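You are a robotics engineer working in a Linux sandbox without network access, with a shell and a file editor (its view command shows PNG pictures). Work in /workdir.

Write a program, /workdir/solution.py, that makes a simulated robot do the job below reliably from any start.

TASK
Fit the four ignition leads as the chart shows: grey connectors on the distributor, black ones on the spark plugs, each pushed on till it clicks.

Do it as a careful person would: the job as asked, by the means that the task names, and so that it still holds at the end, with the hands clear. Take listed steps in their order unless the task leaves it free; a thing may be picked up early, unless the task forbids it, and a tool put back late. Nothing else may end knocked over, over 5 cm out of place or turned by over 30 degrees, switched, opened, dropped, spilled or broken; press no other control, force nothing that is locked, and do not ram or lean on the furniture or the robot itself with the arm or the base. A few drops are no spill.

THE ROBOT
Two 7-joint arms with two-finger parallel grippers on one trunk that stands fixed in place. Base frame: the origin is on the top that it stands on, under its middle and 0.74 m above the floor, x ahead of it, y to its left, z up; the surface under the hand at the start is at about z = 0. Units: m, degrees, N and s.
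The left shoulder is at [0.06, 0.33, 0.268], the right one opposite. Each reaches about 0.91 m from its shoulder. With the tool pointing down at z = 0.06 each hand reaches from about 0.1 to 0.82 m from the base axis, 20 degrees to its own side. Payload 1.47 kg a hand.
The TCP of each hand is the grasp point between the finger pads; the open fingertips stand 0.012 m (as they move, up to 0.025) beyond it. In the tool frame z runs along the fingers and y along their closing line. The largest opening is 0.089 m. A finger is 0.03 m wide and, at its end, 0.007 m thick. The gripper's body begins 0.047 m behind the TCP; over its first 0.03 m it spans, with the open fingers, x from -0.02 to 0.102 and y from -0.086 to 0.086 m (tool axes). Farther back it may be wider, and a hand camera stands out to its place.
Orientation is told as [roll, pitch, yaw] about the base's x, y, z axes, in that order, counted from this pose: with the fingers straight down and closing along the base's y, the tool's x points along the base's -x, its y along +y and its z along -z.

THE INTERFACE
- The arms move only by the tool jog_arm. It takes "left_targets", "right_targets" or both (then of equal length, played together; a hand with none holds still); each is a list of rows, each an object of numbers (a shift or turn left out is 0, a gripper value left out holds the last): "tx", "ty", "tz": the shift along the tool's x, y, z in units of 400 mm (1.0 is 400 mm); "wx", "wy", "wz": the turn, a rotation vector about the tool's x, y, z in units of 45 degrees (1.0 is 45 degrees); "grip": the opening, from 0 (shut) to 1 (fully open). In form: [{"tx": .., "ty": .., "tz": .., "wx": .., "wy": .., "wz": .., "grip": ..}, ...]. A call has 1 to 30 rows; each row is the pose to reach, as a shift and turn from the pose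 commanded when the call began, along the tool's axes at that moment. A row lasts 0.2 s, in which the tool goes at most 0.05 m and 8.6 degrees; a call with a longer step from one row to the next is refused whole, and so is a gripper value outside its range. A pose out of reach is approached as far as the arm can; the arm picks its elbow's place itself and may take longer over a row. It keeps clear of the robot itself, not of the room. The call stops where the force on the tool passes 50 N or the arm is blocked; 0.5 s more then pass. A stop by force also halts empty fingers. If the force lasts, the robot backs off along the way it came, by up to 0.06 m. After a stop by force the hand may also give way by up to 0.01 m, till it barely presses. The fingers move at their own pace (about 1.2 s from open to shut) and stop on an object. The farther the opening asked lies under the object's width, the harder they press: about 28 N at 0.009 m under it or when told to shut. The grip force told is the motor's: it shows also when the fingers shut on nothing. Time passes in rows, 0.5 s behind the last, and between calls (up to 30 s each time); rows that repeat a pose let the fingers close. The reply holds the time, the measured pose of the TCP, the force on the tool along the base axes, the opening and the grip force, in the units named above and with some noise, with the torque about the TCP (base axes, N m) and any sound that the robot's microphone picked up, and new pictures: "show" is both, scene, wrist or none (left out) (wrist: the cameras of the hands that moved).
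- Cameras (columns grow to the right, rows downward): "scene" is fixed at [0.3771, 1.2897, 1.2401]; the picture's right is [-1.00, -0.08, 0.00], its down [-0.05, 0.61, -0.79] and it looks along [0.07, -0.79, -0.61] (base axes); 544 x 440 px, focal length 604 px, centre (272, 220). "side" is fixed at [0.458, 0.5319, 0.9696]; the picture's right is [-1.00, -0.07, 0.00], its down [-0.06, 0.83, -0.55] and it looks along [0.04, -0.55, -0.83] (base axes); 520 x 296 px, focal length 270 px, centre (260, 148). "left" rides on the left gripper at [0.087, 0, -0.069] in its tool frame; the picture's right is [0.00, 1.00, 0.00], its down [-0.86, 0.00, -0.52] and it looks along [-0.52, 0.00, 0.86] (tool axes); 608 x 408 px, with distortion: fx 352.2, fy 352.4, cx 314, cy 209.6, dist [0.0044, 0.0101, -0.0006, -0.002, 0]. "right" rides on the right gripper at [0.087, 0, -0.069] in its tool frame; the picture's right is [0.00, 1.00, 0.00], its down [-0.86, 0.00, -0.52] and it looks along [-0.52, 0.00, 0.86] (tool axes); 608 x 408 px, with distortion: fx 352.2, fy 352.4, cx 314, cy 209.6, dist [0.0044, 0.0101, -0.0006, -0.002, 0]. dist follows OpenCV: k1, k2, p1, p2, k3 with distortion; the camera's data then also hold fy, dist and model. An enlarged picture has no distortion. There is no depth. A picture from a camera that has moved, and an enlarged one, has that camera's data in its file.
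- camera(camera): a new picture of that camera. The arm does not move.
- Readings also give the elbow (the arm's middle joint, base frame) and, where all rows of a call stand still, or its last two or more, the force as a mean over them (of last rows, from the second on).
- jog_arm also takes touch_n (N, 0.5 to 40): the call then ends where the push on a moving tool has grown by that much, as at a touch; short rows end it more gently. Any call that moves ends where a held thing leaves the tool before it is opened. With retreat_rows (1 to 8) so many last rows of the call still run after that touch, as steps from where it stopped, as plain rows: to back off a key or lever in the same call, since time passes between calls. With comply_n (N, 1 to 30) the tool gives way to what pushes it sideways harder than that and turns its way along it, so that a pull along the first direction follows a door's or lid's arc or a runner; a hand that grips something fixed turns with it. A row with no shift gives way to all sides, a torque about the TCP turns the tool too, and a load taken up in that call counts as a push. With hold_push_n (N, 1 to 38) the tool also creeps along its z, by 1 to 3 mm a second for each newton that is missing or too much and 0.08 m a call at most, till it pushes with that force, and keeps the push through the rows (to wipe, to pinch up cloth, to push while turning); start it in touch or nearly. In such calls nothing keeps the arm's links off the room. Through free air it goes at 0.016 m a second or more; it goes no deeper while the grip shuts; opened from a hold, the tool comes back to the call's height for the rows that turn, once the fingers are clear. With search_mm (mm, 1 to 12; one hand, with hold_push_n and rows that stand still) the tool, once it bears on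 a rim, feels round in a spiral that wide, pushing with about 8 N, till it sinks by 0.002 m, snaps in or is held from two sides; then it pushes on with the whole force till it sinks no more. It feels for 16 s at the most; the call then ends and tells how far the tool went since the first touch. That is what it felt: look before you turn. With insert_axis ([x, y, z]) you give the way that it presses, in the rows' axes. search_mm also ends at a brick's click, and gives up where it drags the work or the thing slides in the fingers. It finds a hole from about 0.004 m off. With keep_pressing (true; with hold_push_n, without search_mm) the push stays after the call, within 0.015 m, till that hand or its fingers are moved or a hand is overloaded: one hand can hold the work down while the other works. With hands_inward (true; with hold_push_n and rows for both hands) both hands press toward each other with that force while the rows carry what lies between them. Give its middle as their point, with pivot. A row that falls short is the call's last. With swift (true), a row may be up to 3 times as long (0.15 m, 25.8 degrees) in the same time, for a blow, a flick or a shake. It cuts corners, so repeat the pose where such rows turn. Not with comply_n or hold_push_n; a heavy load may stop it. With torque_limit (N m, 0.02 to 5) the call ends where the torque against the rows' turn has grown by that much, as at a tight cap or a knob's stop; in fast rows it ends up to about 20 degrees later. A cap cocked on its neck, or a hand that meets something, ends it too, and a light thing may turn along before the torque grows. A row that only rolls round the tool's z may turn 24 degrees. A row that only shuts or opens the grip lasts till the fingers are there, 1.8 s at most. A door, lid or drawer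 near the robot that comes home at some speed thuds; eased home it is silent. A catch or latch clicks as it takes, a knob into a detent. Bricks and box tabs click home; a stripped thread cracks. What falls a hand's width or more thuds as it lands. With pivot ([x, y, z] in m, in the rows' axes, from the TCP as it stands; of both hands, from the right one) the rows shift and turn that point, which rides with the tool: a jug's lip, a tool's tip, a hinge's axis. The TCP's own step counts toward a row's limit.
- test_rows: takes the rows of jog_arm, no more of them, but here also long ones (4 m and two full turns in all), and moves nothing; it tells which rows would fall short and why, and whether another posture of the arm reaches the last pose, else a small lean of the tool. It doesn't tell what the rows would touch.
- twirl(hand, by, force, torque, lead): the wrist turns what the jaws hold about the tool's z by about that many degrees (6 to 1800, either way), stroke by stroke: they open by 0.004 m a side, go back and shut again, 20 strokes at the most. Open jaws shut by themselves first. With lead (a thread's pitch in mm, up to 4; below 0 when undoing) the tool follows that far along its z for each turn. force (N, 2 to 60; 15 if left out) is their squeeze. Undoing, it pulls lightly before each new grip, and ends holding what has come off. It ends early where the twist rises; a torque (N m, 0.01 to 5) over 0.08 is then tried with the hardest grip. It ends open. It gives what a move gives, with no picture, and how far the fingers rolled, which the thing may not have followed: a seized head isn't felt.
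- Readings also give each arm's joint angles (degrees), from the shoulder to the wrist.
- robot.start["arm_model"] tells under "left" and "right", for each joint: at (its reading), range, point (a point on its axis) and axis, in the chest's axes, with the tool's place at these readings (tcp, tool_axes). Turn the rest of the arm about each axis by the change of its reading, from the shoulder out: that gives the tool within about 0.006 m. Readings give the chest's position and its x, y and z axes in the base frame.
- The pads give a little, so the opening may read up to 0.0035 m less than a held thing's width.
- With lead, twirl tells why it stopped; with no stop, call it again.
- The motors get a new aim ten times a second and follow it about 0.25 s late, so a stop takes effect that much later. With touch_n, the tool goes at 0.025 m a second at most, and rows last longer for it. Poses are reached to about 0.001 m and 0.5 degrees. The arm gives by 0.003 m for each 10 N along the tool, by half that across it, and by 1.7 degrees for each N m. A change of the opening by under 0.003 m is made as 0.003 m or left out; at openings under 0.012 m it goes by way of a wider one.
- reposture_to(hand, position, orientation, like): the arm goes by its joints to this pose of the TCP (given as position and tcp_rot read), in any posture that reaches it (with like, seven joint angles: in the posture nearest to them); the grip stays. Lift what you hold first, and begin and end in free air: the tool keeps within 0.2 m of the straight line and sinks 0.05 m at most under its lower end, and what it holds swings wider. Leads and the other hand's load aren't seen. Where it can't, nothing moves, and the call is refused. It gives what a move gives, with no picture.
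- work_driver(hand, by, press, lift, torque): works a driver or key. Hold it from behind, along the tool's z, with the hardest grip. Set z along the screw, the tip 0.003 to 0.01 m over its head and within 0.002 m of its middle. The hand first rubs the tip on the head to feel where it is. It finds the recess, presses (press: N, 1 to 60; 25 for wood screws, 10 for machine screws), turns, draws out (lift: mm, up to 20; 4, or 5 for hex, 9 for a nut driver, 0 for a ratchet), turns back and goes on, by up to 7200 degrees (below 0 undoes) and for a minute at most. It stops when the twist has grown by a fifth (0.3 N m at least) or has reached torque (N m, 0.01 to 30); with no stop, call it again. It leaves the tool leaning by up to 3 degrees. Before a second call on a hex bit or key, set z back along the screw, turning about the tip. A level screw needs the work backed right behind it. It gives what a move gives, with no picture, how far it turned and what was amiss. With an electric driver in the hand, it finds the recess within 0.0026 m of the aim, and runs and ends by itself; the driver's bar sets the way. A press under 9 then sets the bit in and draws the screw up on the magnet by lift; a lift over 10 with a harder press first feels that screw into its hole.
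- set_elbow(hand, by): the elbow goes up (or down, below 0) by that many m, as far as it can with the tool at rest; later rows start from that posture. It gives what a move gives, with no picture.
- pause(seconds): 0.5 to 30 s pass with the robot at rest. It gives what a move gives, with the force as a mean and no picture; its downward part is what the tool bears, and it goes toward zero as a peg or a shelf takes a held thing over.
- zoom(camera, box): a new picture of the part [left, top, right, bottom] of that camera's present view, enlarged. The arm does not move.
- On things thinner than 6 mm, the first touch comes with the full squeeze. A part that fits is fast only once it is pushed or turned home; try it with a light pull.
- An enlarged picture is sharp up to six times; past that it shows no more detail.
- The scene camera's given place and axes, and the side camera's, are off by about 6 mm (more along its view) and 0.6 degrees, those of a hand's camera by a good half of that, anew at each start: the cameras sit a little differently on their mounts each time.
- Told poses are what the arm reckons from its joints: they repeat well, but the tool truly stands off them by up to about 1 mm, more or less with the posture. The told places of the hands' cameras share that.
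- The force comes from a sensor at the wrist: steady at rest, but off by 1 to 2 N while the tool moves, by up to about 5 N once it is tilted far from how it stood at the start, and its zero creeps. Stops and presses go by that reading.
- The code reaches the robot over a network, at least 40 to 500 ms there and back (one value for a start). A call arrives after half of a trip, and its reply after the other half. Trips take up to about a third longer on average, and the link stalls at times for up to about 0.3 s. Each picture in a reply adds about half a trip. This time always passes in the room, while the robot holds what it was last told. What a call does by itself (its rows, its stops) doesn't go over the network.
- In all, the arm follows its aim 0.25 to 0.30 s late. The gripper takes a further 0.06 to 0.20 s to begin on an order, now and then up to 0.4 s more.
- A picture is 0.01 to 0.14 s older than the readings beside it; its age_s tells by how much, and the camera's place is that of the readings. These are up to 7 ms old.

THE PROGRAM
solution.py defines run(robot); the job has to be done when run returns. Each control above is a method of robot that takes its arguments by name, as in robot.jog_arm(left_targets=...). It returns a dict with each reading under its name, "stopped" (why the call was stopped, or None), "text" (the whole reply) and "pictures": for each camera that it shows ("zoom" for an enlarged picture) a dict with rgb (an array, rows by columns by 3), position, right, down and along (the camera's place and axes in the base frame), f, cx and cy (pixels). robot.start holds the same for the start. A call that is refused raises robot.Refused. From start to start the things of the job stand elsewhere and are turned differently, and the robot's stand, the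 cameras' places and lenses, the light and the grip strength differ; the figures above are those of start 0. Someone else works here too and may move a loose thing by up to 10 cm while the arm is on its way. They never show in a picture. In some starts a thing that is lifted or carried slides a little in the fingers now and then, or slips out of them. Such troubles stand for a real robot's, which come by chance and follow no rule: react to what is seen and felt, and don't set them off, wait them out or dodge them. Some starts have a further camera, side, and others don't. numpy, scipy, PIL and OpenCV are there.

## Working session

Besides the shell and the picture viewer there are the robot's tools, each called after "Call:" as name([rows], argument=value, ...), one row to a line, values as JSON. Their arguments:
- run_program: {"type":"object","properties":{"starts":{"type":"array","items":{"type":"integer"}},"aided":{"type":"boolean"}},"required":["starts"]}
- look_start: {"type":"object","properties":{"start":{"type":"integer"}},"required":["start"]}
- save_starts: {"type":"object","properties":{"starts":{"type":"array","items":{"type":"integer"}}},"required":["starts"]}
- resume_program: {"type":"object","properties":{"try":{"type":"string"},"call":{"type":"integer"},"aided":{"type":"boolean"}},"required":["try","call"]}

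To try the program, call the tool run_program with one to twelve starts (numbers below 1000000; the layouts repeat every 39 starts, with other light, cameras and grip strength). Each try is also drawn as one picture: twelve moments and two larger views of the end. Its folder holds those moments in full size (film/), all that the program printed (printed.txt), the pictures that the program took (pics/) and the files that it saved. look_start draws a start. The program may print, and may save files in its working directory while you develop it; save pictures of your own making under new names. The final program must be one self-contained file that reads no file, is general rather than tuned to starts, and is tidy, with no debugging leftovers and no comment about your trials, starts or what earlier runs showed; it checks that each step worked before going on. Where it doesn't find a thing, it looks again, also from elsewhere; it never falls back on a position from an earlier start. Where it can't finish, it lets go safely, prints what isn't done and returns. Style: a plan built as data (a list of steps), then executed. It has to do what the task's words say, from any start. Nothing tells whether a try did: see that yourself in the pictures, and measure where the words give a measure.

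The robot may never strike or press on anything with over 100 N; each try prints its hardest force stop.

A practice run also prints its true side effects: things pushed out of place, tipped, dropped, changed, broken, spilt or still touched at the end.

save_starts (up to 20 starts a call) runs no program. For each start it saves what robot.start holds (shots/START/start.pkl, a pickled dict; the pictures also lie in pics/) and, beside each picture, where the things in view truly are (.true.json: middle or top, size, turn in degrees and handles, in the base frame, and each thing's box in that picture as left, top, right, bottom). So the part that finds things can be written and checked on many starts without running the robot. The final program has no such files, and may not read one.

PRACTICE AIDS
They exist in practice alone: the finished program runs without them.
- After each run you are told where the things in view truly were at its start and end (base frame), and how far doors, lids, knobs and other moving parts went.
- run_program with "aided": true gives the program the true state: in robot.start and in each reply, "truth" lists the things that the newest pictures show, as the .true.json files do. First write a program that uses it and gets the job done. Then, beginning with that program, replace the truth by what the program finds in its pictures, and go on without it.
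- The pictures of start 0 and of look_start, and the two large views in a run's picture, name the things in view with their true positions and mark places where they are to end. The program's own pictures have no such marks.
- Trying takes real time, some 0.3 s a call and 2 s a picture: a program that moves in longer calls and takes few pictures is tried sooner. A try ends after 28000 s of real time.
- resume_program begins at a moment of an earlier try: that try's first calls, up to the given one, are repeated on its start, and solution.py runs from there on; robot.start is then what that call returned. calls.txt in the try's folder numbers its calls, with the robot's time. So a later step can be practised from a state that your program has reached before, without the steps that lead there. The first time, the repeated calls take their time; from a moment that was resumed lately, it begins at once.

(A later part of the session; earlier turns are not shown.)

```bash
cd /workdir && cat parts/10_base.py parts/20_picture.py
```

```text
from collections import namedtuple

import cv2
import numpy as np
from scipy.optimize import least_squares
from scipy.spatial.transform import Rotation

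UP = np.array([0.0, 0.0, 1.0])
FULL_OPENING = 0.089
CAMERA_PLACE, CAMERA_SIGHT = np.array([0.087, 0, -0.069]), np.array([-0.517, 0, 0.856])  # in the tool's axes


class Trouble(Exception):
    """A step did not work; the message says what was seen or felt."""


# ---------------------------------------------------------------- geometry

def unit(v):
    return v / np.linalg.norm(v, axis=-1, keepdims=True)


def level(heading):
    """The horizontal unit vector with this heading in degrees."""
    return np.array([np.cos(np.radians(heading)), np.sin(np.radians(heading)), 0.0])


def heading_of(v):
    return np.degrees(np.arctan2(v[1], v[0]))


def pitched(heading, pitch):
    """The unit vector with this heading that rises by `pitch` degrees."""
    return level(heading) * np.cos(np.radians(pitch)) + UP * np.sin(np.radians(pitch))


def turn(axis, degrees):
    return Rotation.from_rotvec(unit(np.asarray(axis, float)) * degrees, degrees=True).as_matrix()


def turn_between(a, b):
    """The rotation vector, in degrees, that takes the axes a to the axes b."""
    return Rotation.from_matrix(b @ a.T).as_rotvec(degrees=True)


def tool_axes(axis, roll=0.0, tilt=0.0, side=UP):
    """Tool axes for jaws that close across `axis`, with the hand on the given side of it.

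    `roll` swings the hand round the axis and `tilt` leans it towards where the axis points.
    """
    z = -unit(side - axis * (side @ axis))
    return turn(axis, roll) @ np.column_stack([axis, np.cross(z, axis), z]) @ turn([0, 1, 0], -tilt)


def part_way(start, end, part):
    spin = Rotation.from_rotvec(turn_between(start[1], end[1]) * part, degrees=True).as_matrix()
    return start[0] + (end[0] - start[0]) * part, spin @ start[1]


def look_pose(target, distance, heading, elevation, roll=0.0):
    """The tool pose whose camera looks down at the target from this heading and elevation."""
    axes = tool_axes(level(heading), roll, 59 - elevation)
    return target - axes @ (CAMERA_PLACE + distance * CAMERA_SIGHT), axes


# ---------------------------------------------------------------- the robot

class Rig:
    """Moves the two hands by absolute poses and keeps the newest readings."""

    def __init__(self, robot):
        self.robot = robot
        self.reply = robot.start
        self.aim = {hand: self.pose(hand) for hand in ("left", "right")}

    def pose(self, hand):
        angles = Rotation.from_euler("xyz", self.reply[hand + "_tcp_rot"], degrees=True)
        return np.array(self.reply[hand + "_position"]), angles.as_matrix() @ np.diag([-1.0, 1.0, -1.0])

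    def force(self, hand):
        return np.array(self.reply[hand + "_wrist_force"])

    def width(self, hand):
        return self.reply[hand + "_gripper_width"]

    def rows(self, hand, poses):
        origin, axes = self.aim[hand]
        rows = []
        for place, towards in poses:
            values = np.r_[axes.T @ (place - origin) / 0.4, axes.T @ turn_between(axes, towards) / 45]
            rows.append(dict(zip(("tx", "ty", "tz", "wx", "wy", "wz"), map(float, values))))
        return rows

    def reaches(self, hand, *route):
        return "every row is in reach" in self.robot.test_rows(**{hand + "_targets": self.rows(hand, route)})["text"]

    def move(self, routes, step=0.035, swing=7.0, settle=0, **options):
        """Takes each hand along its list of poses, leg by leg together. False if it was stopped or fell short."""
        paths = {hand: [self.aim[hand]] for hand in routes}
        for leg in zip(*routes.values()):
            ways = [(paths[hand][-1], end) for hand, end in zip(routes, leg)]
            count = int(max(max(np.linalg.norm(end[0] - start[0]) / step, np.linalg.norm(turn_between(start[1], end[1])) / swing)
                            for start, end in ways)) + 1
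            for hand, way in zip(routes, ways):
                paths[hand] += [part_way(*way, row / count) for row in range(1, count + 1)]
        paths = {hand: path[1:] + path[-1:] * settle for hand, path in paths.items()}
        for first in range(0, len(next(iter(paths.values()))), 24):
            parts = {hand: path[first:first + 24] for hand, path in paths.items()}
            self.reply = self.robot.jog_arm(**{hand + "_targets": self.rows(hand, part) for hand, part in parts.items()}, **options)
            missed = [hand for hand, part in parts.items() if self.reply["stopped"]
                      or "short by" in self.reply["text"] and not self.is_at(hand, *part[-1])]
            self.aim.update({hand: self.pose(hand) if hand in missed else part[-1] for hand, part in parts.items()})
            if missed:
                return False
        return True

    def is_at(self, hand, place, axes):
        here, towards = self.pose(hand)
        return np.linalg.norm(here - place) < 0.003 and np.linalg.norm(turn_between(towards, axes)) < 1.5

    def unwind(self, hand, place, axes):
        """Goes to a pose in free air by the joints, ending with the elbow up and the wrist mid-range."""
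        arm = self.robot.start["arm_model"][hand]
        bearing = heading_of(place - arm["point"][0])
        twist = (heading_of(axes[:, 0]) - bearing + 180) % 360 - 180
        like = [bearing * np.sign(arm["axis"][0][2]), -10, 0, 105, 0, 85, twist * np.sign(arm["axis"][6][2])]
        angles = Rotation.from_matrix(axes @ np.diag([-1.0, 1.0, -1.0])).as_euler("xyz", degrees=True)
        self.reply = self.robot.reposture_to(hand=hand, position=place.tolist(), orientation=angles.tolist(),
                                             like=[float(angle) for angle in like])
        self.aim[hand] = (place, axes) if self.is_at(hand, place, axes) else self.pose(hand)

    def go(self, hand, *route, **options):
        return self.move({hand: route}, **options)

    def shift(self, hand, by, **options):
        place, axes = self.aim[hand]
        return self.go(hand, (place + by, axes), **options)

    def grip(self, hand, width):
        self.reply = self.robot.jog_arm(**{hand + "_targets": [{"grip": width / FULL_OPENING}]})
        return self.width(hand)


# ---------------------------------------------------------------- pictures

class Picture:
    """A picture freed of distortion, with its camera's place and axes (right, down, along)."""

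    def __init__(self, data, mount=np.zeros(6), bench=None):
        self.focal = np.array([data["f"], data.get("fy", data["f"])])
        self.centre = np.array([data["cx"], data["cy"]]) - 0.5
        self.rgb = data["rgb"]
        if "dist" in data:
            lens = np.array([[self.focal[0], 0, data["cx"]], [0, self.focal[1], data["cy"]], [0, 0, 1]])
            self.rgb = cv2.undistort(self.rgb, lens, np.array(data["dist"], float))
        self.told = np.array(data["position"]), np.column_stack([data["right"], data["down"], data["along"]])
        self.remount(mount)
        self.light = np.log(cv2.GaussianBlur(self.rgb.astype(np.float32), (0, 0), 0.8) + 4)
        tones = self.light @ np.array([[1 / 3, 1, -1], [1 / 3, -1, 0], [1 / 3, 0, 1]], np.float32)
        self.bench = bench_tones(tones) if bench is None else bench
        self.tones = np.moveaxis(tones - self.bench, -1, 0).copy()

    def remount(self, mount):
        """Corrects the told camera by a shift (m) and a turn (rad) in its own axes."""
        place, axes = self.told
        self.place = place + axes @ mount[:3]
        self.axes = axes @ Rotation.from_rotvec(mount[3:]).as_matrix()

    def depth(self, points):
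        return (points - self.place) @ self.axes[:, 2]

    def project(self, points):
        local = (points - self.place) @ self.axes
        return local[..., :2] / np.maximum(local[..., 2:], 1e-3) * self.focal + self.centre

    def rays(self, pixels):
        flat = (pixels - self.centre) / self.focal
        return unit(np.concatenate([flat, np.ones_like(flat[..., :1])], -1) @ self.axes.T)

    def on_level(self, pixels, height):
        rays = self.rays(pixels)
        return self.place + rays * (height - self.place[2]) / np.minimum(rays[..., 2:], -1e-3)

    def shows(self, pixels, margin=2):
        return np.all((pixels > margin) & (pixels < np.array(self.rgb.shape[1::-1]) - 1 - margin), axis=-1)


def sample(image, pixels):
    """The image's values at these pixel places; zero outside it."""
    flat = pixels.reshape(-1, 2).astype(np.float32)
    grid = np.resize(flat, (len(flat) // 1024 + 1, 1024, 2))
    values = cv2.remap(image, grid, None, cv2.INTER_LINEAR)
    return values.reshape(-1, *image.shape[2:])[:len(flat)].reshape(pixels.shape[:-1] + image.shape[2:])


def ramp(values, low, high):
    return np.clip((values - low) / (high - low), 0, 1)


def bench_tones(tones):
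    """The bench's brightness, red less green and blue less red: it is the picture's large dull-blue area."""
    tones = tones[tones[..., 0] > 3.6]
    counts, warm, blue = np.histogram2d(tones[:, 1], tones[:, 2], (20, 28), ((-0.4, 0), (0.04, 0.6)))
    row, column = np.unravel_index(np.argmax(cv2.GaussianBlur(counts, (0, 0), 1)), counts.shape)
    near = tones[np.hypot(tones[:, 1] - warm[row] - 0.01, tones[:, 2] - blue[column] - 0.01) < 0.08]
    return np.median(near, 0) if len(near) else np.array([4.7, -0.18, 0.33], np.float32)
```

```bash
cd /workdir && cat parts/50_job.py
```

```text
# ---------------------------------------------------------------- the job

KINDS = {"right": GREY, "left": BLACK}  # the connector that each hand fits
HANDS = {GREY: "right", BLACK: "left"}
OTHER = {"right": "left", "left": "right"}
SIDES = {"right": -1, "left": 1}
Grip = namedtuple("Grip", "tilt depth along widths")  # how the fingers sit on a thing, and the openings that then read
GRIPS = {GREY: Grip(20, 0.0175, 0.004, (0.0162, 0.0215)), BLACK: Grip(8, 0.009, 0.003, (0.0142, 0.0195)),
         CABLE: Grip(0, 0.022, 0, (0.003, 0.0095))}
Grasp = namedtuple("Grasp", "cost hand spot roll opening")
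SEATED = {GREY: 0.0135, BLACK: 0.027}  # how far the mouth goes past the tip of its tower or plug
CRUISE = 0.32  # the hands pass over the engine at this height

# Hand poses for the first look round: place, heading, tilt.
LOOKOUTS = [{"left": ((0.42, 0.2, 0.4), 70, 10), "right": ((0.52, -0.22, 0.41), 15, -5)},
            {"left": ((0.42, 0.4, 0.4), 40, 0), "right": ((0.5, -0.05, 0.42), 40, -10)},
            {"left": ((0.5, 0.15, 0.4), 20, -10), "right": ((0.45, -0.4, 0.42), -20, -10)}]
# Close views of the engine: target (n, u, z), heading from n, elevation, roll.
SURVEYS = {"right": [((-0.06, 0, 0.13), 0, 38, 0), ((-0.06, -0.02, 0.13), -35, 42, 0), ((-0.06, 0.02, 0.13), 35, 42, 0)],
           "left": [((-0.06, 0.03, 0.13), 25, 45, -10), ((-0.06, 0.03, 0.12), 55, 42, 0), ((-0.06, 0.03, 0.13), 0, 48, -35)]}
# Views of the bench round the engine: target (n, u), elevation, roll.
OVERVIEWS = [((-0.08, 0.32), 75, 0), ((-0.08, -0.33), 80, -10), ((0.02, 0), 70, 0), ((-0.3, 0), 90, 0),
             ((-0.2, 0.3), 70, 10), ((-0.1, -0.5), 80, -25), ((0, 0.45), 80, 25)]


def grip_pose(spot, roll=0.0, side=UP):
    """The tool pose that grips a connector or piece of cable with the fingers just off the bench."""
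    grip = GRIPS[spot.kind]
    axes = tool_axes(spot.axis, roll, grip.tilt, side)
    place = spot.centre - axes[:, 2] * grip.depth + spot.axis * grip.along
    lowest = min((place + axes @ (x, y, 0.025))[2] for x in (-0.015, 0.015) for y in (-0.022, 0.022))
    return place + UP * max(0, 0.0008 - lowest), axes


def raised(pose, by):
    return pose[0] + by * UP, pose[1]


def drawn_back(pose, by):
    return pose[0] - by * pose[1][:, 2], pose[1]


class Job:
    def __init__(self, robot):
        self.robot, self.rig = robot, Rig(robot)
        self.rough, self.first_looks = None, []
        self.engines = {}  # each arm reckons its poses a little differently
        self.optics = {"left": (), "right": ()}  # the true mount and the bench's tones for each hand's camera
        self.holds = {}  # what each hand holds, in the tool's axes
        self.fitted = {}  # where the fitted connectors sit, by kind and number

    # ---- moving and looking

    def look(self, camera):
        return Picture(self.robot.camera(camera=camera)["pictures"][camera], *self.optics.get(camera, ()))

    def check_holds(self):
        lost = [hand for hand, hold in self.holds.items() if self.rig.width(hand) < GRIPS[hold.kind].widths[0] * 0.7]
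        for hand in lost:
            del self.holds[hand]
        if lost:
            raise Trouble(f"the lead slipped out of the {' and '.join(lost)} hand")

    def move(self, routes, **options):
        arrived = self.rig.move(routes, **options)
        stopped = self.rig.reply["stopped"]
        if stopped and self.holds:
            self.rig.reply = self.robot.pause(seconds=0.5)
        self.check_holds()
        if not arrived:
            raise Trouble(f"the {' and '.join(routes)} hand did not get there: {stopped or 'out of reach'}")

    def go(self, hand, *route, **options):
        self.move({hand: route}, **options)

    def travel(self, hand, pose):
        """Takes an empty hand to a pose by way of the free air over the engine."""
        here = self.rig.aim[hand]
        return self.rig.go(hand, *[raised(end, max(0, CRUISE - end[0][2])) for end in (here, pose)], pose, settle=1)

    def home(self, hand):
        engine = self.rough
        if hand == "left":
            return np.array([0.42, 0.42, 0.35]), tool_axes(level(0))
        return engine(-0.05, -0.25, 0.33), tool_axes(engine.n)

    def park(self, hand):
        """Takes an empty hand out of the way, with the arm in a plain posture."""
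        if not self.rig.is_at(hand, *self.home(hand)):
            self.travel(hand, self.home(hand))
            self.rig.unwind(hand, *self.home(hand))

    def carry(self, hand, centre, axis, roll=0.0):
        """The tool pose that puts what the hand holds at this place, with its axis this way."""
        hold = self.holds[hand]
        axes = tool_axes(axis, roll) @ tool_axes(hold.axis, side=-UP).T
        return centre - axes @ hold.centre, axes

    def note_hold(self, hand, thing):
        place, axes = self.rig.pose(hand)
        self.holds[hand] = thing._replace(centre=axes.T @ (thing.centre - place) * [1, 0, 1], axis=unit(axes.T @ thing.axis * [1, 0, 1]))

    def held(self, hand):
        (place, axes), hold = self.rig.pose(hand), self.holds[hand]
        return hold._replace(centre=place + axes @ hold.centre, axis=axes @ hold.axis)

    def close_on(self, hand, spot, opening):
        width = self.rig.grip(hand, 0)
        low, high = GRIPS[spot.kind].widths
        if not low < width < high:
            self.rig.grip(hand, opening)
            self.rig.go(hand, drawn_back(self.rig.aim[hand], 0.05), step=0.015)
            raise Trouble(f"the {hand} fingers stopped at {width * 1000:.0f} mm, which is not the {spot.kind.name}'s width")
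        self.note_hold(hand, spot)

    def let_go(self, hand):
        self.holds.pop(hand, None)
        self.rig.grip(hand, 0.028)
        self.rig.go(hand, drawn_back(self.rig.aim[hand], 0.045), step=0.01, touch_n=6)

    # ---- finding the engine

    def find_engine(self, attempt):
        self.rig.move({hand: [raised(pose, max(0, 0.41 - pose[0][2]))] for hand, pose in self.rig.aim.items()})
        for hand, (place, heading, tilt) in LOOKOUTS[attempt % len(LOOKOUTS)].items():
            self.rig.unwind(hand, np.array(place), tool_axes(level(heading), 0, tilt))
        looks = {camera: self.look(camera) for camera in self.robot.start["pictures"]}
        self.first_looks += looks.values()
        self.rough, score = sight_engine(self.first_looks)
        if score < 1.0:
            raise Trouble("the engine was not seen")
        self.park("left")
        self.survey("right", looks["right"], self.rough, 0.02)
        self.rough = self.engines["right"]
        self.survey("left", looks["left"], self.rough, 0.001)

    def survey(self, hand, first_look, rough, doubt):
        """Measures the engine's place and the camera's mount from several sides."""
        pictures = []
        for target, heading, elevation, roll in SURVEYS[hand]:
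            pose = look_pose(rough(target), 0.26, rough.heading + heading, elevation, roll)
            self.rig.go(hand, pose, settle=2) if pictures else self.travel(hand, pose)
            pictures.append(self.look(hand))
        engine, mount, marks = adjust(pictures + [first_look], rough, doubt)
        self.park(hand)
        if marks < 15:
            raise Trouble(f"the {hand} camera found only {marks} of the engine's marks")
        self.engines[hand], self.optics[hand] = engine, (mount, bench_round(engine, pictures))

    # ---- taking a lead from the bench

    def grasps(self, picture, hands):
        """The ways to grip a lead that the picture shows on the bench, best first."""
        mess, options = clutter(picture), []
        for connector in find_lying(picture):
            hand, sight = HANDS[connector.kind], unit(connector.centre - picture.place)
            if hand not in hands or any(np.linalg.norm(np.cross(seat - picture.place, sight)) < 0.02 for seat in self.fitted.values()):
                continue
            if hand == "left" and self.rough.local(connector.centre)[1] < 0:
                continue
            cable = trace_cable(picture, connector, 0.13)
            spots = [(0, connector)] + [(3 + index / 10, Connector(CABLE, cable[index], unit(cable[index + 3] - cable[index - 3]), 1))
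                                        for index in range(5, len(cable) - 3, 2)]
            for cost, spot in spots:
                room = room_beside(picture, mess, spot)
                if room > 0.0105:
                    opening = 2 * (spot.kind.radius + min(room - 0.008, 0.007))
                    cost += 2 * (hand == "left") + 50 * max(0, 0.016 - room) + 1 - connector.score
                    options += [Grasp(cost + abs(roll) / 15, hand, spot, roll, opening) for roll in (0, -10, 10, -20, 20)]
        return sorted(options, key=lambda grasp: grasp.cost)

    def first_feasible(self, grasps):
        tested = 0
        for grasp in grasps:
            pose = grip_pose(grasp.spot, grasp.roll)
            if clears_engine(self.rough, [raised(pose, by) for by in np.arange(0, 0.25, 0.02)], grasp.opening):
                if self.rig.reaches(grasp.hand, raised(pose, 0.25), raised(pose, 0.1), pose):
                    return grasp
                tested += 1
                if tested > 30:
                    break
        return None

    def choose_grasp(self, attempt):
        """Looks over the bench, piece by piece, till it sees a lead that a hand can grip."""
        self.rig.grip("right", FULL_OPENING)
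        for (n, u), elevation, roll in OVERVIEWS:
            self.travel("right", look_pose(self.rough(n, u, 0), 0.42, self.rough.heading, elevation, roll))
            grasp = self.first_feasible(self.grasps(self.look("right"), OTHER))
            if grasp:
                return grasp
        raise Trouble("no lead that a hand can grip was seen on the bench")

    def pick(self, attempt):
        """Lifts one end of a lead off the bench."""
        grasp = self.choose_grasp(attempt)
        hand = grasp.hand
        self.park(OTHER[hand])
        for _ in range(3):
            aimed = grasp.spot
            self.travel(hand, (aimed.centre + 0.17 * UP, tool_axes(aimed.axis, grasp.roll)))
            above = self.look(hand)
            grasp = self.first_feasible(self.grasps(above, [hand]))
            if grasp is None:
                raise Trouble("from close by there is no room to grip the lead")
            if np.linalg.norm(grasp.spot.centre - aimed.centre) < 0.03:
                break
        spot = grasp.spot
        self.rig.grip(hand, grasp.opening)
        self.go(hand, raised(grip_pose(spot, grasp.roll), 0.15), raised(grip_pose(spot, grasp.roll), 0.06), settle=1)
        spot = self.confirm(spot, above, self.look(hand))
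        pose = grip_pose(spot, grasp.roll)
        self.go(hand, raised(pose, 0.03), step=0.02)
        self.rig.go(hand, pose, step=0.003, touch_n=5)
        if self.rig.pose(hand)[0][2] > pose[0][2] + 0.003:
            raise Trouble("the fingers met something on their way down")
        self.close_on(hand, spot, grasp.opening)
        self.go(hand, raised(self.rig.aim[hand], 0.12), step=0.01, touch_n=15)

    @staticmethod
    def confirm(spot, above, close):
        """The thing to grip as a last look shows it."""
        if spot.kind is CABLE:
            if sample(redness(close), close.project(spot.centre + np.linspace(-0.012, 0.012, 7)[:, None] * spot.axis)).mean() > 0.6:
                return spot
        else:
            matcher = Matcher(spot.kind, [above, close])
            lying, propped = (matcher.refine(spot.centre, spot.axis, *freedom, no_cost) for freedom in (ON_BENCH, IN_SPACE))
            spot = propped if propped.score > lying.score + 0.08 else lying
            if Matcher(spot.kind, [close]).fine(spot.centre[None], spot.axis[None])[0] > 0.5:
                return spot
        raise Trouble("the lead no longer lies where it was seen")

    # ---- taking the other end in the air

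    def present(self, holder, spot, side):
        """Holds the lead so that its free end hangs near the spot."""
        engine, held = self.rough, self.held(holder)
        n, u, z = engine.local(held.centre)
        route = [(n, u, max(z, 0.3), engine.heading, 30)] if z < 0.3 else []
        if u < -0.17:
            route = [(-0.1, -0.3, 0.3, engine.heading, 30), (-0.15, -0.24, 0.43, engine.heading, 40), (-0.17, 0.15, 0.44, 20, 40)]
        elif u < 0.2:
            route += [(n, u, 0.43, engine.heading, 35), (-0.05, 0.28, 0.43, 10, 30)]
        poses = [self.carry(holder, engine(n, u, z), pitched(heading, pitch)) for n, u, z, heading, pitch in route]
        if z < 0.3:
            self.go(holder, poses.pop(0), step=0.02, touch_n=15)
        centre = spot - 0.076 * level(-10) - 0.05 * level(side) + 0.183 * UP
        self.go(holder, *poses, self.carry(holder, centre, pitched(-10, 20)), step=0.02)

    def see_hanging(self, hand, spot, side):
        pictures = []
        for swing in (25, -25, 0):
            axes = tool_axes(pitched(side + swing + 180, 70), 0, 10, level(side + swing))
            self.rig.go(hand, drawn_back((spot, axes), 0.14), settle=2)
            self.check_holds()
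            pictures.append(self.look(hand))
        for views in (pictures[::-1], pictures[:0:-1], pictures[::-2], pictures[:2]):
            for connector in find_in_space(views, KINDS[hand], spot, 0.13, 0.09):
                return connector
        raise Trouble(f"the hanging {KINDS[hand].name} connector was not seen")

    def take(self, hand):
        """Takes this hand's connector while the lead hangs from the other hand."""
        holder, side = OTHER[hand], -10 + 90 * SIDES[hand]
        spot = self.rough(0.01, 0.3, 0.22 if hand == "left" else 0.25)
        self.park(hand)
        self.present(holder, spot, side)
        self.rig.grip(hand, 0.05)
        connector = self.see_hanging(hand, spot, side)
        if np.linalg.norm(connector.centre - spot) > 0.04:
            place, axes = self.rig.aim[holder]
            self.go(holder, (place + spot - connector.centre, axes), step=0.01)
            connector = self.see_hanging(hand, spot, side)
        for swing in (0, -20, 20, -40, 40):
            towards = level(side + swing) + 0.3 * UP
            pose = grip_pose(connector, 0, towards)
            if clears_engine(self.rough, [pose, drawn_back(pose, 0.06)], 0.05) and self.rig.reaches(hand, drawn_back(pose, 0.1), pose):
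                break
        else:
            raise Trouble("the hanging connector is out of reach")
        self.go(hand, drawn_back(pose, 0.1), drawn_back(pose, 0.05), step=0.025, settle=2)
        close = self.look(hand)
        sight = unit(connector.centre - close.place)
        across = np.array([pose[1][:, 1], np.cross(sight, pose[1][:, 1])])
        connector = Matcher(connector.kind, [close]).refine(connector.centre, connector.axis, 0.003 * across, 0.08 * sight[None], no_cost)
        if connector.score < 0.45:
            raise Trouble("the hanging connector has moved")
        self.go(hand, grip_pose(connector, 0, towards), step=0.012)
        self.close_on(hand, connector, 0.05)
        self.bring_in_front()

    def bring_in_front(self):
        """Turns both hands upright and brings the lead in front of the engine."""
        engine = self.rough
        left = self.carry("left", engine(0.04, 0.23, 0.27), engine.n, -20)
        self.move({"right": [self.carry("right", engine(-0.01, 0.13, 0.33), pitched(engine.heading - 15, 10), 15),
                             self.carry("right", engine(0.04, 0.05, 0.27), engine.n, 10)],
                   "left": [part_way(self.rig.aim["left"], left, 0.5), left]}, step=0.02, swing=5)

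    def hold_both_ends(self, attempt):
        for _ in range(6):
            for hand in OTHER:
                if hand not in self.holds:
                    self.park(hand)
            if not self.holds:
                self.pick(attempt)
            elif len(self.holds) == 1:
                self.take(OTHER[next(iter(self.holds))])
            elif all(self.holds[hand].kind is kind for hand, kind in KINDS.items()):
                return
            else:
                self.let_go(next(hand for hand, kind in KINDS.items() if self.holds[hand].kind is not kind))
        raise Trouble("the lead could not be taken by both connectors")

    # ---- pushing a connector on

    def measure_hold(self, hand):
        """Looks at how the connector sits in the fingers; gives how far its mouth has moved."""
        before = self.held(hand)
        now = find_held(self.look(hand), before, self.rig.pose(hand)[1])
        if now.score < 0.4:
            return 0
        self.note_hold(hand, now)
        return np.linalg.norm(now.centre - before.centre - now.kind.half * (now.axis - before.axis))

    def push(self, hand, touching, outward, patient):
        """Pushes from just before the pose where the mouth meets the tip, giving way sideways. True once it clicks."""
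        place, wanted = touching
        self.go(hand, (place + 0.005 * outward, wanted), step=0.01, settle=2)
        unloaded, axes, seated = self.rig.force(hand), wanted, SEATED[KINDS[hand]]
        for _ in range(40):
            self.rig.go(hand, (place, axes), settle=2)
            self.check_holds()
            force, (here, lean) = self.rig.force(hand) - unloaded, self.rig.pose(hand)
            pushing, depth = force @ outward, (touching[0] - here) @ outward
            if "snap" in self.rig.reply["text"]:
                return True
            if self.rig.reply["stopped"] or pushing > 42 or depth > seated + 0.012:
                break
            if pushing > 20 and depth < seated - 0.0105 and not patient:
                break
            place = place - outward * (0.003 if pushing < 12 else 0.002) + 0.0002 * (force - pushing * outward)
            axes = Rotation.from_rotvec(0.7 * turn_between(lean, wanted), degrees=True).as_matrix() @ axes
        return False

    def plug_in(self, hand, number, tip, roll):
        """Pushes the held connector onto the tower or plug with this tip till it clicks, and lets go."""
        engine, kind = self.engines[hand], KINDS[hand]

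        def before(gap, aside=(0, 0)):
            return self.carry(hand, engine(np.add(tip, (kind.half + gap, *aside))), engine.n, roll)

        for trial, aside in enumerate(0.001 * np.array([(0, 0), (0, 0), (0, 3), (0, -3), (3, 0), (-3, 0), (0, 6), (0, -6)])):
            for _ in range(3):
                self.go(hand, before(0.012), step=0.01, settle=1)
                if self.measure_hold(hand) < 0.002:
                    break
            clicked = self.push(hand, before(0, aside), engine.n, trial in (1, 6, 7))
            self.rig.go(hand, self.rig.pose(hand))
            if clicked:
                self.fitted[kind, number] = engine(np.add(tip, (kind.half - SEATED[kind], 0, 0)))
                self.let_go(hand)
                self.rig.go(hand, raised(self.rig.aim[hand], 0.28 - self.rig.aim[hand][0][2]), step=0.02, touch_n=6)
                return
        self.go(hand, before(0.02), raised(before(0.02), 0.27 - tip[2]), step=0.01)
        raise Trouble(f"the {kind.name} connector did not click")

    def fit_grey(self, attempt, number, roll):
        self.hold_both_ends(attempt)
        engine, (_, u, z) = self.engines["right"], TOWERS[number]
        self.move({"right": [self.carry("right", engine(0.045, u, height), engine.n, roll) for height in (0.25, z)],
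                   "left": [self.carry("left", engine(n, u + 0.18, height), engine.n, -20) for n, height in ((0.04, 0.27), (0.06, 0.22))]},
                  step=0.015)
        self.plug_in("right", number, TOWERS[number], roll)
        self.park("right")

    def fit_black(self, attempt, number, roll):
        if "left" not in self.holds:
            raise Trouble("the black connector is not in the hand")
        engine, (_, u, z) = self.engines["left"], PLUGS[number]
        self.go("left", *[self.carry("left", engine(n, u, height), engine.n, roll) for n, height in ((0.04, 0.23), (0.015, z))], step=0.015)
        self.plug_in("left", number, PLUGS[number], roll)
        self.park("left")

    def check_all(self, attempt):
        for hand in OTHER:
            self.park(hand)
        for target, heading, elevation, roll in SURVEYS["right"] + [((-0.02, 0, 0.1), 0, 65, 0)]:
            self.travel("right", look_pose(self.rough(target), 0.3, self.rough.heading + heading, elevation, roll))
            self.look("right")
        self.park("right")


# The lowest tower comes first, so that no fitted lead is in the fingers' way.
# The last figure of a fitting step is the hand's roll about the connector.
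PLAN = [("find the engine", Job.find_engine, ()),
        ("grey connector on tower 4", Job.fit_grey, (4, 0)), ("black connector on plug 4", Job.fit_black, (4, 0)),
        ("grey connector on tower 3", Job.fit_grey, (3, 0)), ("black connector on plug 3", Job.fit_black, (3, 0)),
        ("grey connector on tower 2", Job.fit_grey, (2, 12)), ("black connector on plug 2", Job.fit_black, (2, -15)),
        ("grey connector on tower 1", Job.fit_grey, (1, 0)), ("black connector on plug 1", Job.fit_black, (1, -30)),
        ("check all connectors", Job.check_all, ())]
ATTEMPTS = 8


def run(robot):
    job = Job(robot)
    for index, (name, action, arguments) in enumerate(PLAN):
        for attempt in range(ATTEMPTS):
            try:
                action(job, attempt, *arguments)
                break
            except (Trouble, robot.Refused) as trouble:
                print(f"{name}: {trouble}")
        else:
            print("Not done:", "; ".join(step[0] for step in PLAN[index:]))
            return
    print("All four leads are fitted.")
```

```bash
cd /workdir && cat parts/30_engine.py parts/40_connector.py
```

```text
# ---------------------------------------------------------------- the engine
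# Engine axes: n points out of the side with the plugs, u from plug 1 to plug 4, z up.
# The origin lies on the bench under the middle of the distributor's tower tips.

N, U, Z = np.eye(3)
TOWERS = {1: (0, 0, 0.103), 3: (0, 0.028, 0.075), 4: (0, 0, 0.047), 2: (0, -0.028, 0.075)}
PLUGS = {number: (-0.04, -0.2 + 0.08 * number, 0.15) for number in (1, 2, 3, 4)}


def oblong(first, second):
    """Points round a rectangle with these half sides, and the outward normal at each."""
    steps = np.linspace(-0.8, 0.8, 9)[:, None]
    sides = [(sign * a, b) for a, b in ((first, second), (second, first)) for sign in (1, -1)]
    return np.vstack([a + steps * b for a, b in sides]), np.repeat([unit(a) for a, _ in sides], len(steps), 0)


def ring(inner, outer):
    angles = np.radians(np.arange(0, 360, 15))[:, None]
    spokes = np.cos(angles) * U + np.sin(angles) * Z
    return np.vstack([spokes * outer, spokes * inner]), np.vstack([spokes, -spokes])


WHITE, BRASS = np.ones(3, np.float32) / 3, np.array([1.5, -1.5, 0], np.float32)
# Flat marks to measure by: middle, the way it faces, outline, and the colour by which it stands out.
MARKS = ([((-0.096, u - 0.025, 0.1537), N, oblong(0.0082 * U, 0.0093 * Z), WHITE) for _, u, _ in PLUGS.values()]
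         + [((-0.114, u, 0.172), Z, oblong(0.011 * U, 0.011 * N), WHITE) for _, u, _ in PLUGS.values()]
         + [((-0.0957, u, 0.0845), N, ring(0.009, 0.014), BRASS) for u in (-0.12, 0.12)])


class Frame:
    """The engine's place on the bench."""

    def __init__(self, x, y, z, heading):
        self.origin, self.heading, self.axes = np.array([x, y, z]), heading, turn(UP, heading)
        self.n, self.u = self.axes[:, 0], self.axes[:, 1]

    def __call__(self, *place):
        return self.origin + np.squeeze(place) @ self.axes.T

    def local(self, points):
        return (points - self.origin) @ self.axes


def patch(n, u, z, facing):
    """A grid of points on a flat piece of the engine, each with the way it faces."""
    spans = [np.linspace(*span, int(np.ptp(span) / 0.025) + 2) if np.ndim(span) else [span] for span in (n, u, z)]
    points = np.stack(np.meshgrid(*spans), -1).reshape(-1, 3)
    return np.hstack([points, np.tile(facing, (len(points), 1))])


SKIN = {
    "green": np.vstack([patch(-0.096, (0.06, 0.155), (0.03, 0.11), N), patch(-0.096, (-0.155, -0.06), (0.03, 0.11), N),
                        patch(-0.21, (-0.155, 0.155), (0.03, 0.11), -N),
                        patch((-0.2, -0.1), -0.165, (0.03, 0.11), -U), patch((-0.2, -0.1), 0.165, (0.09, 0.11), U)]),
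    "red": np.vstack([patch((-0.05, -0.02), (-0.02, 0.02), 0.108, Z), patch(-0.013, (-0.02, 0.02), (0.06, 0.09), N)]),
    "dark": np.vstack([patch((-0.182, -0.174), (-0.14, 0.14), 0.212, Z), patch((-0.14, -0.132), (-0.14, 0.14), 0.212, Z)]),
    "white": np.vstack([patch((-0.16, -0.152), (-0.035, 0.09), 0.215, Z)]
                       + [patch((-0.066, -0.052), u, 0.152, Z) for _, u, _ in PLUGS.values()]),
    "bench": np.vstack([patch((-0.25, -0.24), (-0.2, 0.2), 0, Z), patch((-0.05, -0.04), (0.08, 0.2), 0, Z),
                        patch((-0.05, -0.04), (-0.2, -0.08), 0, Z), patch((-0.24, -0.05), -0.215, 0, Z),
                        patch((-0.24, -0.05), 0.225, 0, Z)]),
}


def skin_maps(picture):
    """How much each pixel looks like each part of the engine, less how much it looks like the bench."""
    bright, warm, blue = picture.tones
    bench = ramp(-np.hypot(warm, blue), -0.2, -0.1)
    plain = ramp(-np.hypot(warm - 0.17, blue + 0.33), -0.3, -0.18)
    maps = {"green": ramp(-warm, 0.1, 0.25) * ramp(-blue - warm, 0.1, 0.25), "red": ramp(warm, 0.6, 0.85),
            "dark": plain * ramp(-bright, 0.3, 0.6), "white": plain * ramp(bright, 0.0, 0.3)}
    return {**{part: values - bench for part, values in maps.items()}, "bench": 0.5 * bench - maps["green"]}


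def skin_score(picture, maps, guesses):
    """How well the picture shows the engine's colours, for each guess (x, y, heading)."""
    axes = Rotation.from_rotvec(guesses[:, 2:] * UP, degrees=True).as_matrix().transpose(0, 2, 1)
    total = 0
    for part, skin in SKIN.items():
        points = (guesses * [1, 1, 0])[:, None] + skin[:, :3] @ axes
        facing = np.sum(skin[:, 3:] @ axes * unit(picture.place - points), -1) > 0.15
        total += (sample(maps[part], picture.project(points)) * facing).sum(1) / np.maximum(facing.sum(1), 0.3 * len(skin))
    return total


def sight_engine(pictures):
    """The engine's rough place by its colours, and the score of that match."""
    views = [(picture, skin_maps(picture)) for picture in pictures]

    def best_of(guesses, count):
        scores = sum(skin_score(picture, maps, guesses) for picture, maps in views) / len(views)
        order = np.argsort(-scores)[:count]
        return guesses[order], scores[order[0]]

    def lattice(*spans):
        return np.stack(np.meshgrid(*spans), -1).reshape(-1, 3)

    guesses, score = best_of(lattice(np.arange(0.15, 0.8, 0.03), np.arange(-0.5, 0.4, 0.03), np.arange(-180, 180, 15)), 30)
    for size in (1, 0.5, 0.25, 0.12):
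        steps = lattice(*[np.linspace(-1, 1, 5)] * 3) * [0.02, 0.02, 8] * size
        guesses, score = best_of((guesses[:, None] + steps).reshape(-1, 3), 8)
    return Frame(*guesses[0, :2], 0, guesses[0, 2]), score


def find_marks(picture, engine, reach):
    """The marks that the picture shows within `reach` pixels of where they should be: (middle, pixel)."""
    found = []
    for middle, facing, (outline, normals), colour in MARKS:
        centre, rim = engine(middle), engine(middle + outline)
        if unit(picture.place - centre) @ engine.axes @ facing < 0.3 or not picture.shows(picture.project(rim), 6).all():
            continue
        tangents = unit(picture.project(rim + 0.001 * np.cross(normals, facing) @ engine.axes.T) - picture.project(rim))
        across, edge, image = 1.2 * tangents[:, ::-1] * [1, -1], picture.project(rim), picture.light @ colour
        across *= np.sign(np.sum(across * (picture.project(rim + 0.001 * normals @ engine.axes.T) - edge), -1))[:, None]
        offset = np.zeros(2)
        for span in (np.arange(-reach, reach + 1), np.linspace(-1, 1, 11)):
            shifts = offset + np.stack(np.meshgrid(span, span), -1).reshape(-1, 1, 2)
            contrast = sample(image, edge - across + shifts) - sample(image, edge + across + shifts)
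            best = np.argmax(np.mean(np.sign(contrast) * np.sqrt(np.abs(contrast)), 1))
            offset = shifts[best, 0]
        if np.mean(contrast[best] > 0.5 * max(np.median(contrast[best]), 0.12)) > 0.85:
            found.append((np.array(middle), picture.project(centre) + offset))
    return found


def adjust(pictures, rough, doubt):
    """The engine's place as one hand reckons it, that hand's true camera mount, and how many marks agree on them."""
    start = np.r_[rough.origin, rough.heading, np.zeros(6)]
    spread = np.array([doubt, doubt, 0.0007, 100 * doubt, 0.002, 0.002, 0.005, 0.004, 0.004, 0.004])

    def placed(values):
        for picture in pictures:
            picture.remount(values[4:])
        return Frame(*values[:4])

    def misses(values):
        engine = placed(values)
        return np.array([picture.project(engine(middle)) - pixel for picture, middle, pixel in seen]).reshape(-1, 2)

    values = start
    for reach in (24, 8, 4):
        seen = [(picture, *mark) for picture in pictures for mark in find_marks(picture, placed(values), reach)]
        values = least_squares(lambda trial: np.r_[misses(trial).ravel() / 0.5, (trial - start) / spread], values,
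                               x_scale=spread, loss="soft_l1").x
    return placed(values), values[4:], np.sum(np.linalg.norm(misses(values), axis=1) < 1.5)


# Boxes that the hand has to stay out of: (n, u, z) of two opposite corners.
SOLIDS = np.array([((-0.225, -0.195, 0), (-0.077, 0.195, 0.014)), ((-0.215, -0.17, 0), (-0.092, 0.17, 0.173)),
                   ((-0.2, -0.16, 0), (-0.125, 0.16, 0.228)), ((-0.19, 0.17, 0), (-0.07, 0.213, 0.09)),
                   ((-0.096, -0.042, 0.033), (0, 0.042, 0.117))]
                  + [((-0.096, u - 0.012, 0.138), (-0.04, u + 0.012, 0.162)) for _, u, _ in PLUGS.values()])


def hand_shape(opening):
    """Points all over the hand, in the tool's axes."""
    half = opening / 2
    fingers = [(x, side * (half + y), z) for x in (-0.015, 0.015) for side in (-1, 1)
               for y, z in ((0.007, 0.025), (0.009, 0.01), (0.016, -0.005), (0.025, -0.02), (0.034, -0.037), (0.034, -0.055))]
    boxes = (((-0.038, 0.038), (-0.058, 0.058), (-0.15, -0.065)), ((-0.065, -0.038), (-0.03, 0.03), (-0.15, -0.1)),
             ((0.07, 0.104), (-0.022, 0.022), (-0.095, -0.055)), ((-0.045, 0.045), (-0.045, 0.045), (-0.3, -0.15)))
    return np.vstack([fingers] + [patch(*box, Z)[:, :3] for box in boxes])


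def clears_engine(engine, poses, opening, margin=0.004):
    shape = hand_shape(opening)
    points = engine.local(np.vstack([place + shape @ axes.T for place, axes in poses]))[:, None]
    return not np.any(np.all((points > SOLIDS[:, 0] - margin) & (points < SOLIDS[:, 1] + margin), axis=2))


def bench_round(engine, pictures):
    """The bench's tones, taken from the bare bench in front of the engine."""
    points = engine(patch((-0.05, 0.06), (-0.15, 0.15), 0, Z)[:, :3])
    tones = [sample(np.dstack(picture.tones), picture.project(points))[picture.shows(picture.project(points), 20)] + picture.bench
             for picture in pictures]
    return np.median(np.vstack(tones), 0)


# ---------------------------------------------------------------- the connectors

Kind = namedtuple("Kind", "name radius half shoulder brightness")
Connector = namedtuple("Connector", "kind centre axis score")  # the axis points from the mouth to the cable
GREY = Kind("grey", 0.010, 0.020, 0.008, (-0.85, -0.5, 0.5, 0.9))
BLACK = Kind("black", 0.009, 0.030, 0.018, (-9.0, -8.0, -0.35, -0.1))
CABLE_RADIUS = 0.0035
CABLE = Kind("cable", CABLE_RADIUS, None, None, None)
GOOD_MATCH = 0.62
ON_BENCH, IN_SPACE = (0.002 * np.eye(3)[:2], 0.08 * UP[None]), (0.003 * np.eye(3), 0.12 * np.eye(3))  # shifts and swings


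def redness(picture):
    return ramp(picture.tones[1], 0.55, 0.95)


def likeness(picture, kind):
    """How much each pixel looks like this kind of connector."""
    bright, warm, blue = picture.tones
    return (ramp(-np.hypot(warm - 0.2, blue + 0.38), -0.3, -0.16)
            * ramp(bright, *kind.brightness[:2]) * (1 - ramp(bright, *kind.brightness[2:])))


class Matcher:
    """Scores guesses of a connector's centre and axis against pictures.

    Model points are given along the axis, sideways in the picture, towards the camera, and towards
    that side of the mouth's rim which stands out against the background.
    """

    def __init__(self, kind, pictures, held=False):
        self.kind, self.held = kind, held
        self.views = [(picture, likeness(picture, kind), redness(picture)) for picture in pictures]
        half, radius = kind.half, kind.radius

        def girth(s):
            return np.interp(s, [kind.shoulder, half], [radius, 0.004])

        self.body = np.array([(s, 0.5 * side * girth(s), 0.8 * girth(s), 0)
                              for s in np.linspace(0.004 - half, half - 0.004, 7) for side in (-1, 0, 1)])
        self.cable = np.array([(half + s, 0.0015 * side, 0, 0) for s in (0.002, 0.004, 0.008, 0.012) for side in (-1, 1)])
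        self.beside = np.array([(half + s, 0.007 * side, 0, 0) for side in (-1, 1) for s in (0.001, 0.005)])
        # Each outline point comes with the way that leads out of the connector there.
        outline = [((-half, radius * np.cos(a), 0, radius * np.sin(a)), (-1, np.cos(a), 0, np.sin(a)))
                   for a in np.radians(np.linspace(45, 135, 7))]
        outline += [((half, CABLE_RADIUS * np.cos(a), CABLE_RADIUS * np.sin(a), 0), (1, -0.5 * np.cos(a), -1, 0))
                    for a in np.radians([60, 80, 100, 120])]
        if not held:
            outline += [((s, side * girth(s), 0, 0), (0.4 * (s > kind.shoulder), side, 0, 0))
                        for s in np.linspace(0.002 - half, half - 0.003, 9) for side in (-1, 1)]
            outline += [((half + s, side * CABLE_RADIUS, 0, 0), (0, side, 0, 0)) for s in (0.003, 0.007) for side in (-1, 1)]
        self.outline, self.outward = np.array(outline).transpose(1, 0, 2)

    @staticmethod
    def placer(picture, centres, axes):
        sight = unit(picture.place - centres)
        sideways = unit(np.cross(axes, sight))
        facing = np.cross(sideways, axes)
        bases = np.stack([axes, sideways, facing, facing * np.sign(np.sum(axes * sight, -1, keepdims=True))], 1)
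        return lambda points: picture.project(centres[:, None] + points @ bases)

    def rough(self, centres, axes):
        """Whether the body has its colour and the red cable comes out of its end."""
        total = 1
        for picture, like, red in self.views:
            place = self.placer(picture, centres, axes)
            total = total * sample(like, place(self.body[1::3])).mean(1) * sample(red, place(self.cable[::3])).mean(1)
        return total

    def fine(self, centres, axes):
        """The same, and whether the cable is thin and the outline stands out; near 1 for a good match."""
        total = 1
        for picture, like, red in self.views:
            place = self.placer(picture, centres, axes)
            edge = place(self.outline)
            across = 1.3 * unit(place(self.outline + 0.001 * self.outward) - edge + 1e-9)
            step = np.linalg.norm(sample(picture.light, edge - across) - sample(picture.light, edge + across), axis=-1)
            terms = [sample(like, place(self.body)), sample(red, place(self.cable)),
                     1 - sample(red, place(self.beside)) * (0 if self.held else 0.6)]
            total = total * 1.4 * np.mean(step / (step + 0.25), 1) * np.prod([0.15 + 0.85 * term.mean(1) for term in terms], 0)
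        return total ** (1 / len(self.views))

    def refine(self, centre, axis, shifts, swings, cost):
        """Climbs to the best match nearby, shifting and swinging only along the given vectors."""
        chance = np.random.default_rng(0)
        for size in 0.78 ** np.arange(14):
            centres = centre + size * chance.normal(size=(200, len(shifts))) @ shifts
            axes = unit(axis + np.cross(size * chance.normal(size=(200, len(swings))) @ swings, axis))
            best = np.argsort(cost(centres, axes) - self.fine(centres, axes))[:8]
            centre, axis = centres[best].mean(0), unit(axes[best].mean(0))
        return Connector(self.kind, centre, axis, float(self.fine(centre[None], axis[None])[0] - cost(centre, axis)))

    def search(self, exits, axes, shifts, swings, cost, count):
        """Tries each axis at each place where the cable may come out; gives the distinct good matches, best first."""
        if not len(exits):
            return []
        centres = (exits[:, None] - axes * (self.kind.half + 0.001)).reshape(-1, 3)
        axes = np.tile(axes, (len(exits), 1))
        likely = np.argsort(-self.rough(centres, axes))[:8000]
        centres, axes, found = centres[likely], axes[likely], []
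        scores = self.fine(centres, axes) - cost(centres, axes)
        while len(found) < count and scores.max() > 0.25:
            best = np.argmax(scores)
            found.append(self.refine(centres[best], axes[best], shifts, swings, cost))
            scores[np.linalg.norm(centres - centres[best], axis=1) < 0.012] = 0
        return distinct([match for match in found if match.score > GOOD_MATCH])


def distinct(matches):
    matches = sorted(matches, key=lambda match: -match.score)
    return [match for rank, match in enumerate(matches)
            if all(np.linalg.norm(match.centre - other.centre) > 0.016 for other in matches[:rank])]


def no_cost(centres, axes):
    return 0


def cable_ends(picture, kind, stride):
    """Red pixels next to the colour of this kind of connector."""
    near = cv2.dilate(cv2.blur(likeness(picture, kind), (3, 3)), np.ones((9, 9)))
    return np.argwhere((redness(picture) * near)[::stride, ::stride] > 0.4)[:, ::-1] * float(stride)


def find_lying(picture):
    """The connectors that the picture shows lying on the bench."""
    axes, found = np.array([level(heading) for heading in range(0, 360, 10)]), []
    for kind in (GREY, BLACK):
        exits = picture.on_level(cable_ends(picture, kind, 2), kind.radius)
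        found += Matcher(kind, [picture]).search(exits, axes, *ON_BENCH, no_cost, 8)
    return distinct(found)


def find_in_space(pictures, kind, near, reach, lowest=0.0):
    """The connectors of this kind within `reach` of a place, from two or more pictures."""
    first = pictures[0]
    depths = np.linalg.norm(near - first.place) + np.arange(-reach, reach, 0.004)
    exits = (first.place + first.rays(cable_ends(first, kind, 3))[:, None] * depths[:, None]).reshape(-1, 3)
    exits = exits[(np.linalg.norm(exits - near, axis=1) < reach) & (exits[:, 2] > lowest)]
    for picture in pictures[1:]:
        ends = np.zeros(picture.rgb.shape[:2], np.float32)
        ends[tuple(cable_ends(picture, kind, 1).astype(int).T[::-1])] = 1
        exits = exits[sample(ends, picture.project(exits)) > 0.5]
    heights = np.linspace(-0.997, 0.997, 300)
    axes = np.array([np.sqrt(1 - z * z) * level(137.5 * index) + z * UP for index, z in enumerate(heights)])
    return Matcher(kind, pictures).search(exits[::len(exits) // 1500 + 1], axes, *IN_SPACE, no_cost, 5)


def find_held(picture, expected, tool):
    """Where a connector sits between the fingers now; it can only have slid or swung in their plane."""
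    def cost(centres, axes):
        return 0.03 * np.log1p(np.sum((centres - expected.centre) ** 2, -1) / 0.003 ** 2) + 0.2 * (1 - axes @ expected.axis)

    matcher = Matcher(expected.kind, [picture], held=True)
    sight = unit(expected.centre - picture.place)
    across, pivot = np.cross(sight, tool[:, 1]), tool[:, 1]
    offsets, swings = (grid.reshape(-1, 1) for grid in np.meshgrid(np.arange(-0.015, 0.015, 0.0004), np.arange(-45, 45, 1.0)))
    centres = expected.centre + offsets * across
    axes = Rotation.from_rotvec(swings * pivot, degrees=True).apply(expected.axis)
    best = np.argmax(matcher.fine(centres, axes) - cost(centres, axes))
    return matcher.refine(centres[best], axes[best], 0.0005 * across[None], 0.02 * pivot[None], cost)


def trace_cable(picture, connector, length):
    """Points, 5 mm apart, along the cable that leaves a lying connector."""
    red, heading = redness(picture), heading_of(connector.axis)
    points = [(connector.centre + connector.axis * connector.kind.half) * [1, 1, 0] + CABLE_RADIUS * UP]
    ahead = np.array([(s, side, 0) for s in (0.005, 0.01, 0.015) for side in (-0.002, 0, 0.002)])
    for _ in range(int(length / 0.005)):
        bends = np.arange(-30, 31, 3)
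        scores = [sample(red, picture.project(points[-1] + ahead @ turn(UP, heading + bend).T)).mean() - abs(bend) / 400
                  for bend in bends]
        if max(scores) < 0.4:
            break
        heading += bends[np.argmax(scores)]
        points.append(points[-1] + 0.005 * level(heading))
    return np.array(points)


def clutter(picture):
    """How unlike the bare bench each pixel is."""
    bright, warm, blue = picture.tones
    return np.maximum(ramp(np.hypot(warm, blue), 0.24, 0.34), ramp(-bright, 0.8, 1.0))


def room_beside(picture, mess, spot):
    """How much bare bench there is for a finger on the tighter side of a lying connector or piece of cable."""
    gaps = np.arange(0.003, 0.02, 0.001)
    sideways = unit(np.cross(spot.axis, UP))
    points = (spot.centre + np.linspace(-0.015, 0.017, 9)[:, None, None, None] * spot.axis
              + np.array([-1, 1])[:, None, None] * (spot.kind.radius + gaps)[:, None] * sideways)
    pixels = picture.project(points)
    taken = np.any((sample(mess, pixels) > 0.5) | ~picture.shows(pixels, 8), axis=(0, 1))
    return gaps[np.argmax(taken)] if taken.any() else gaps[-1]
```

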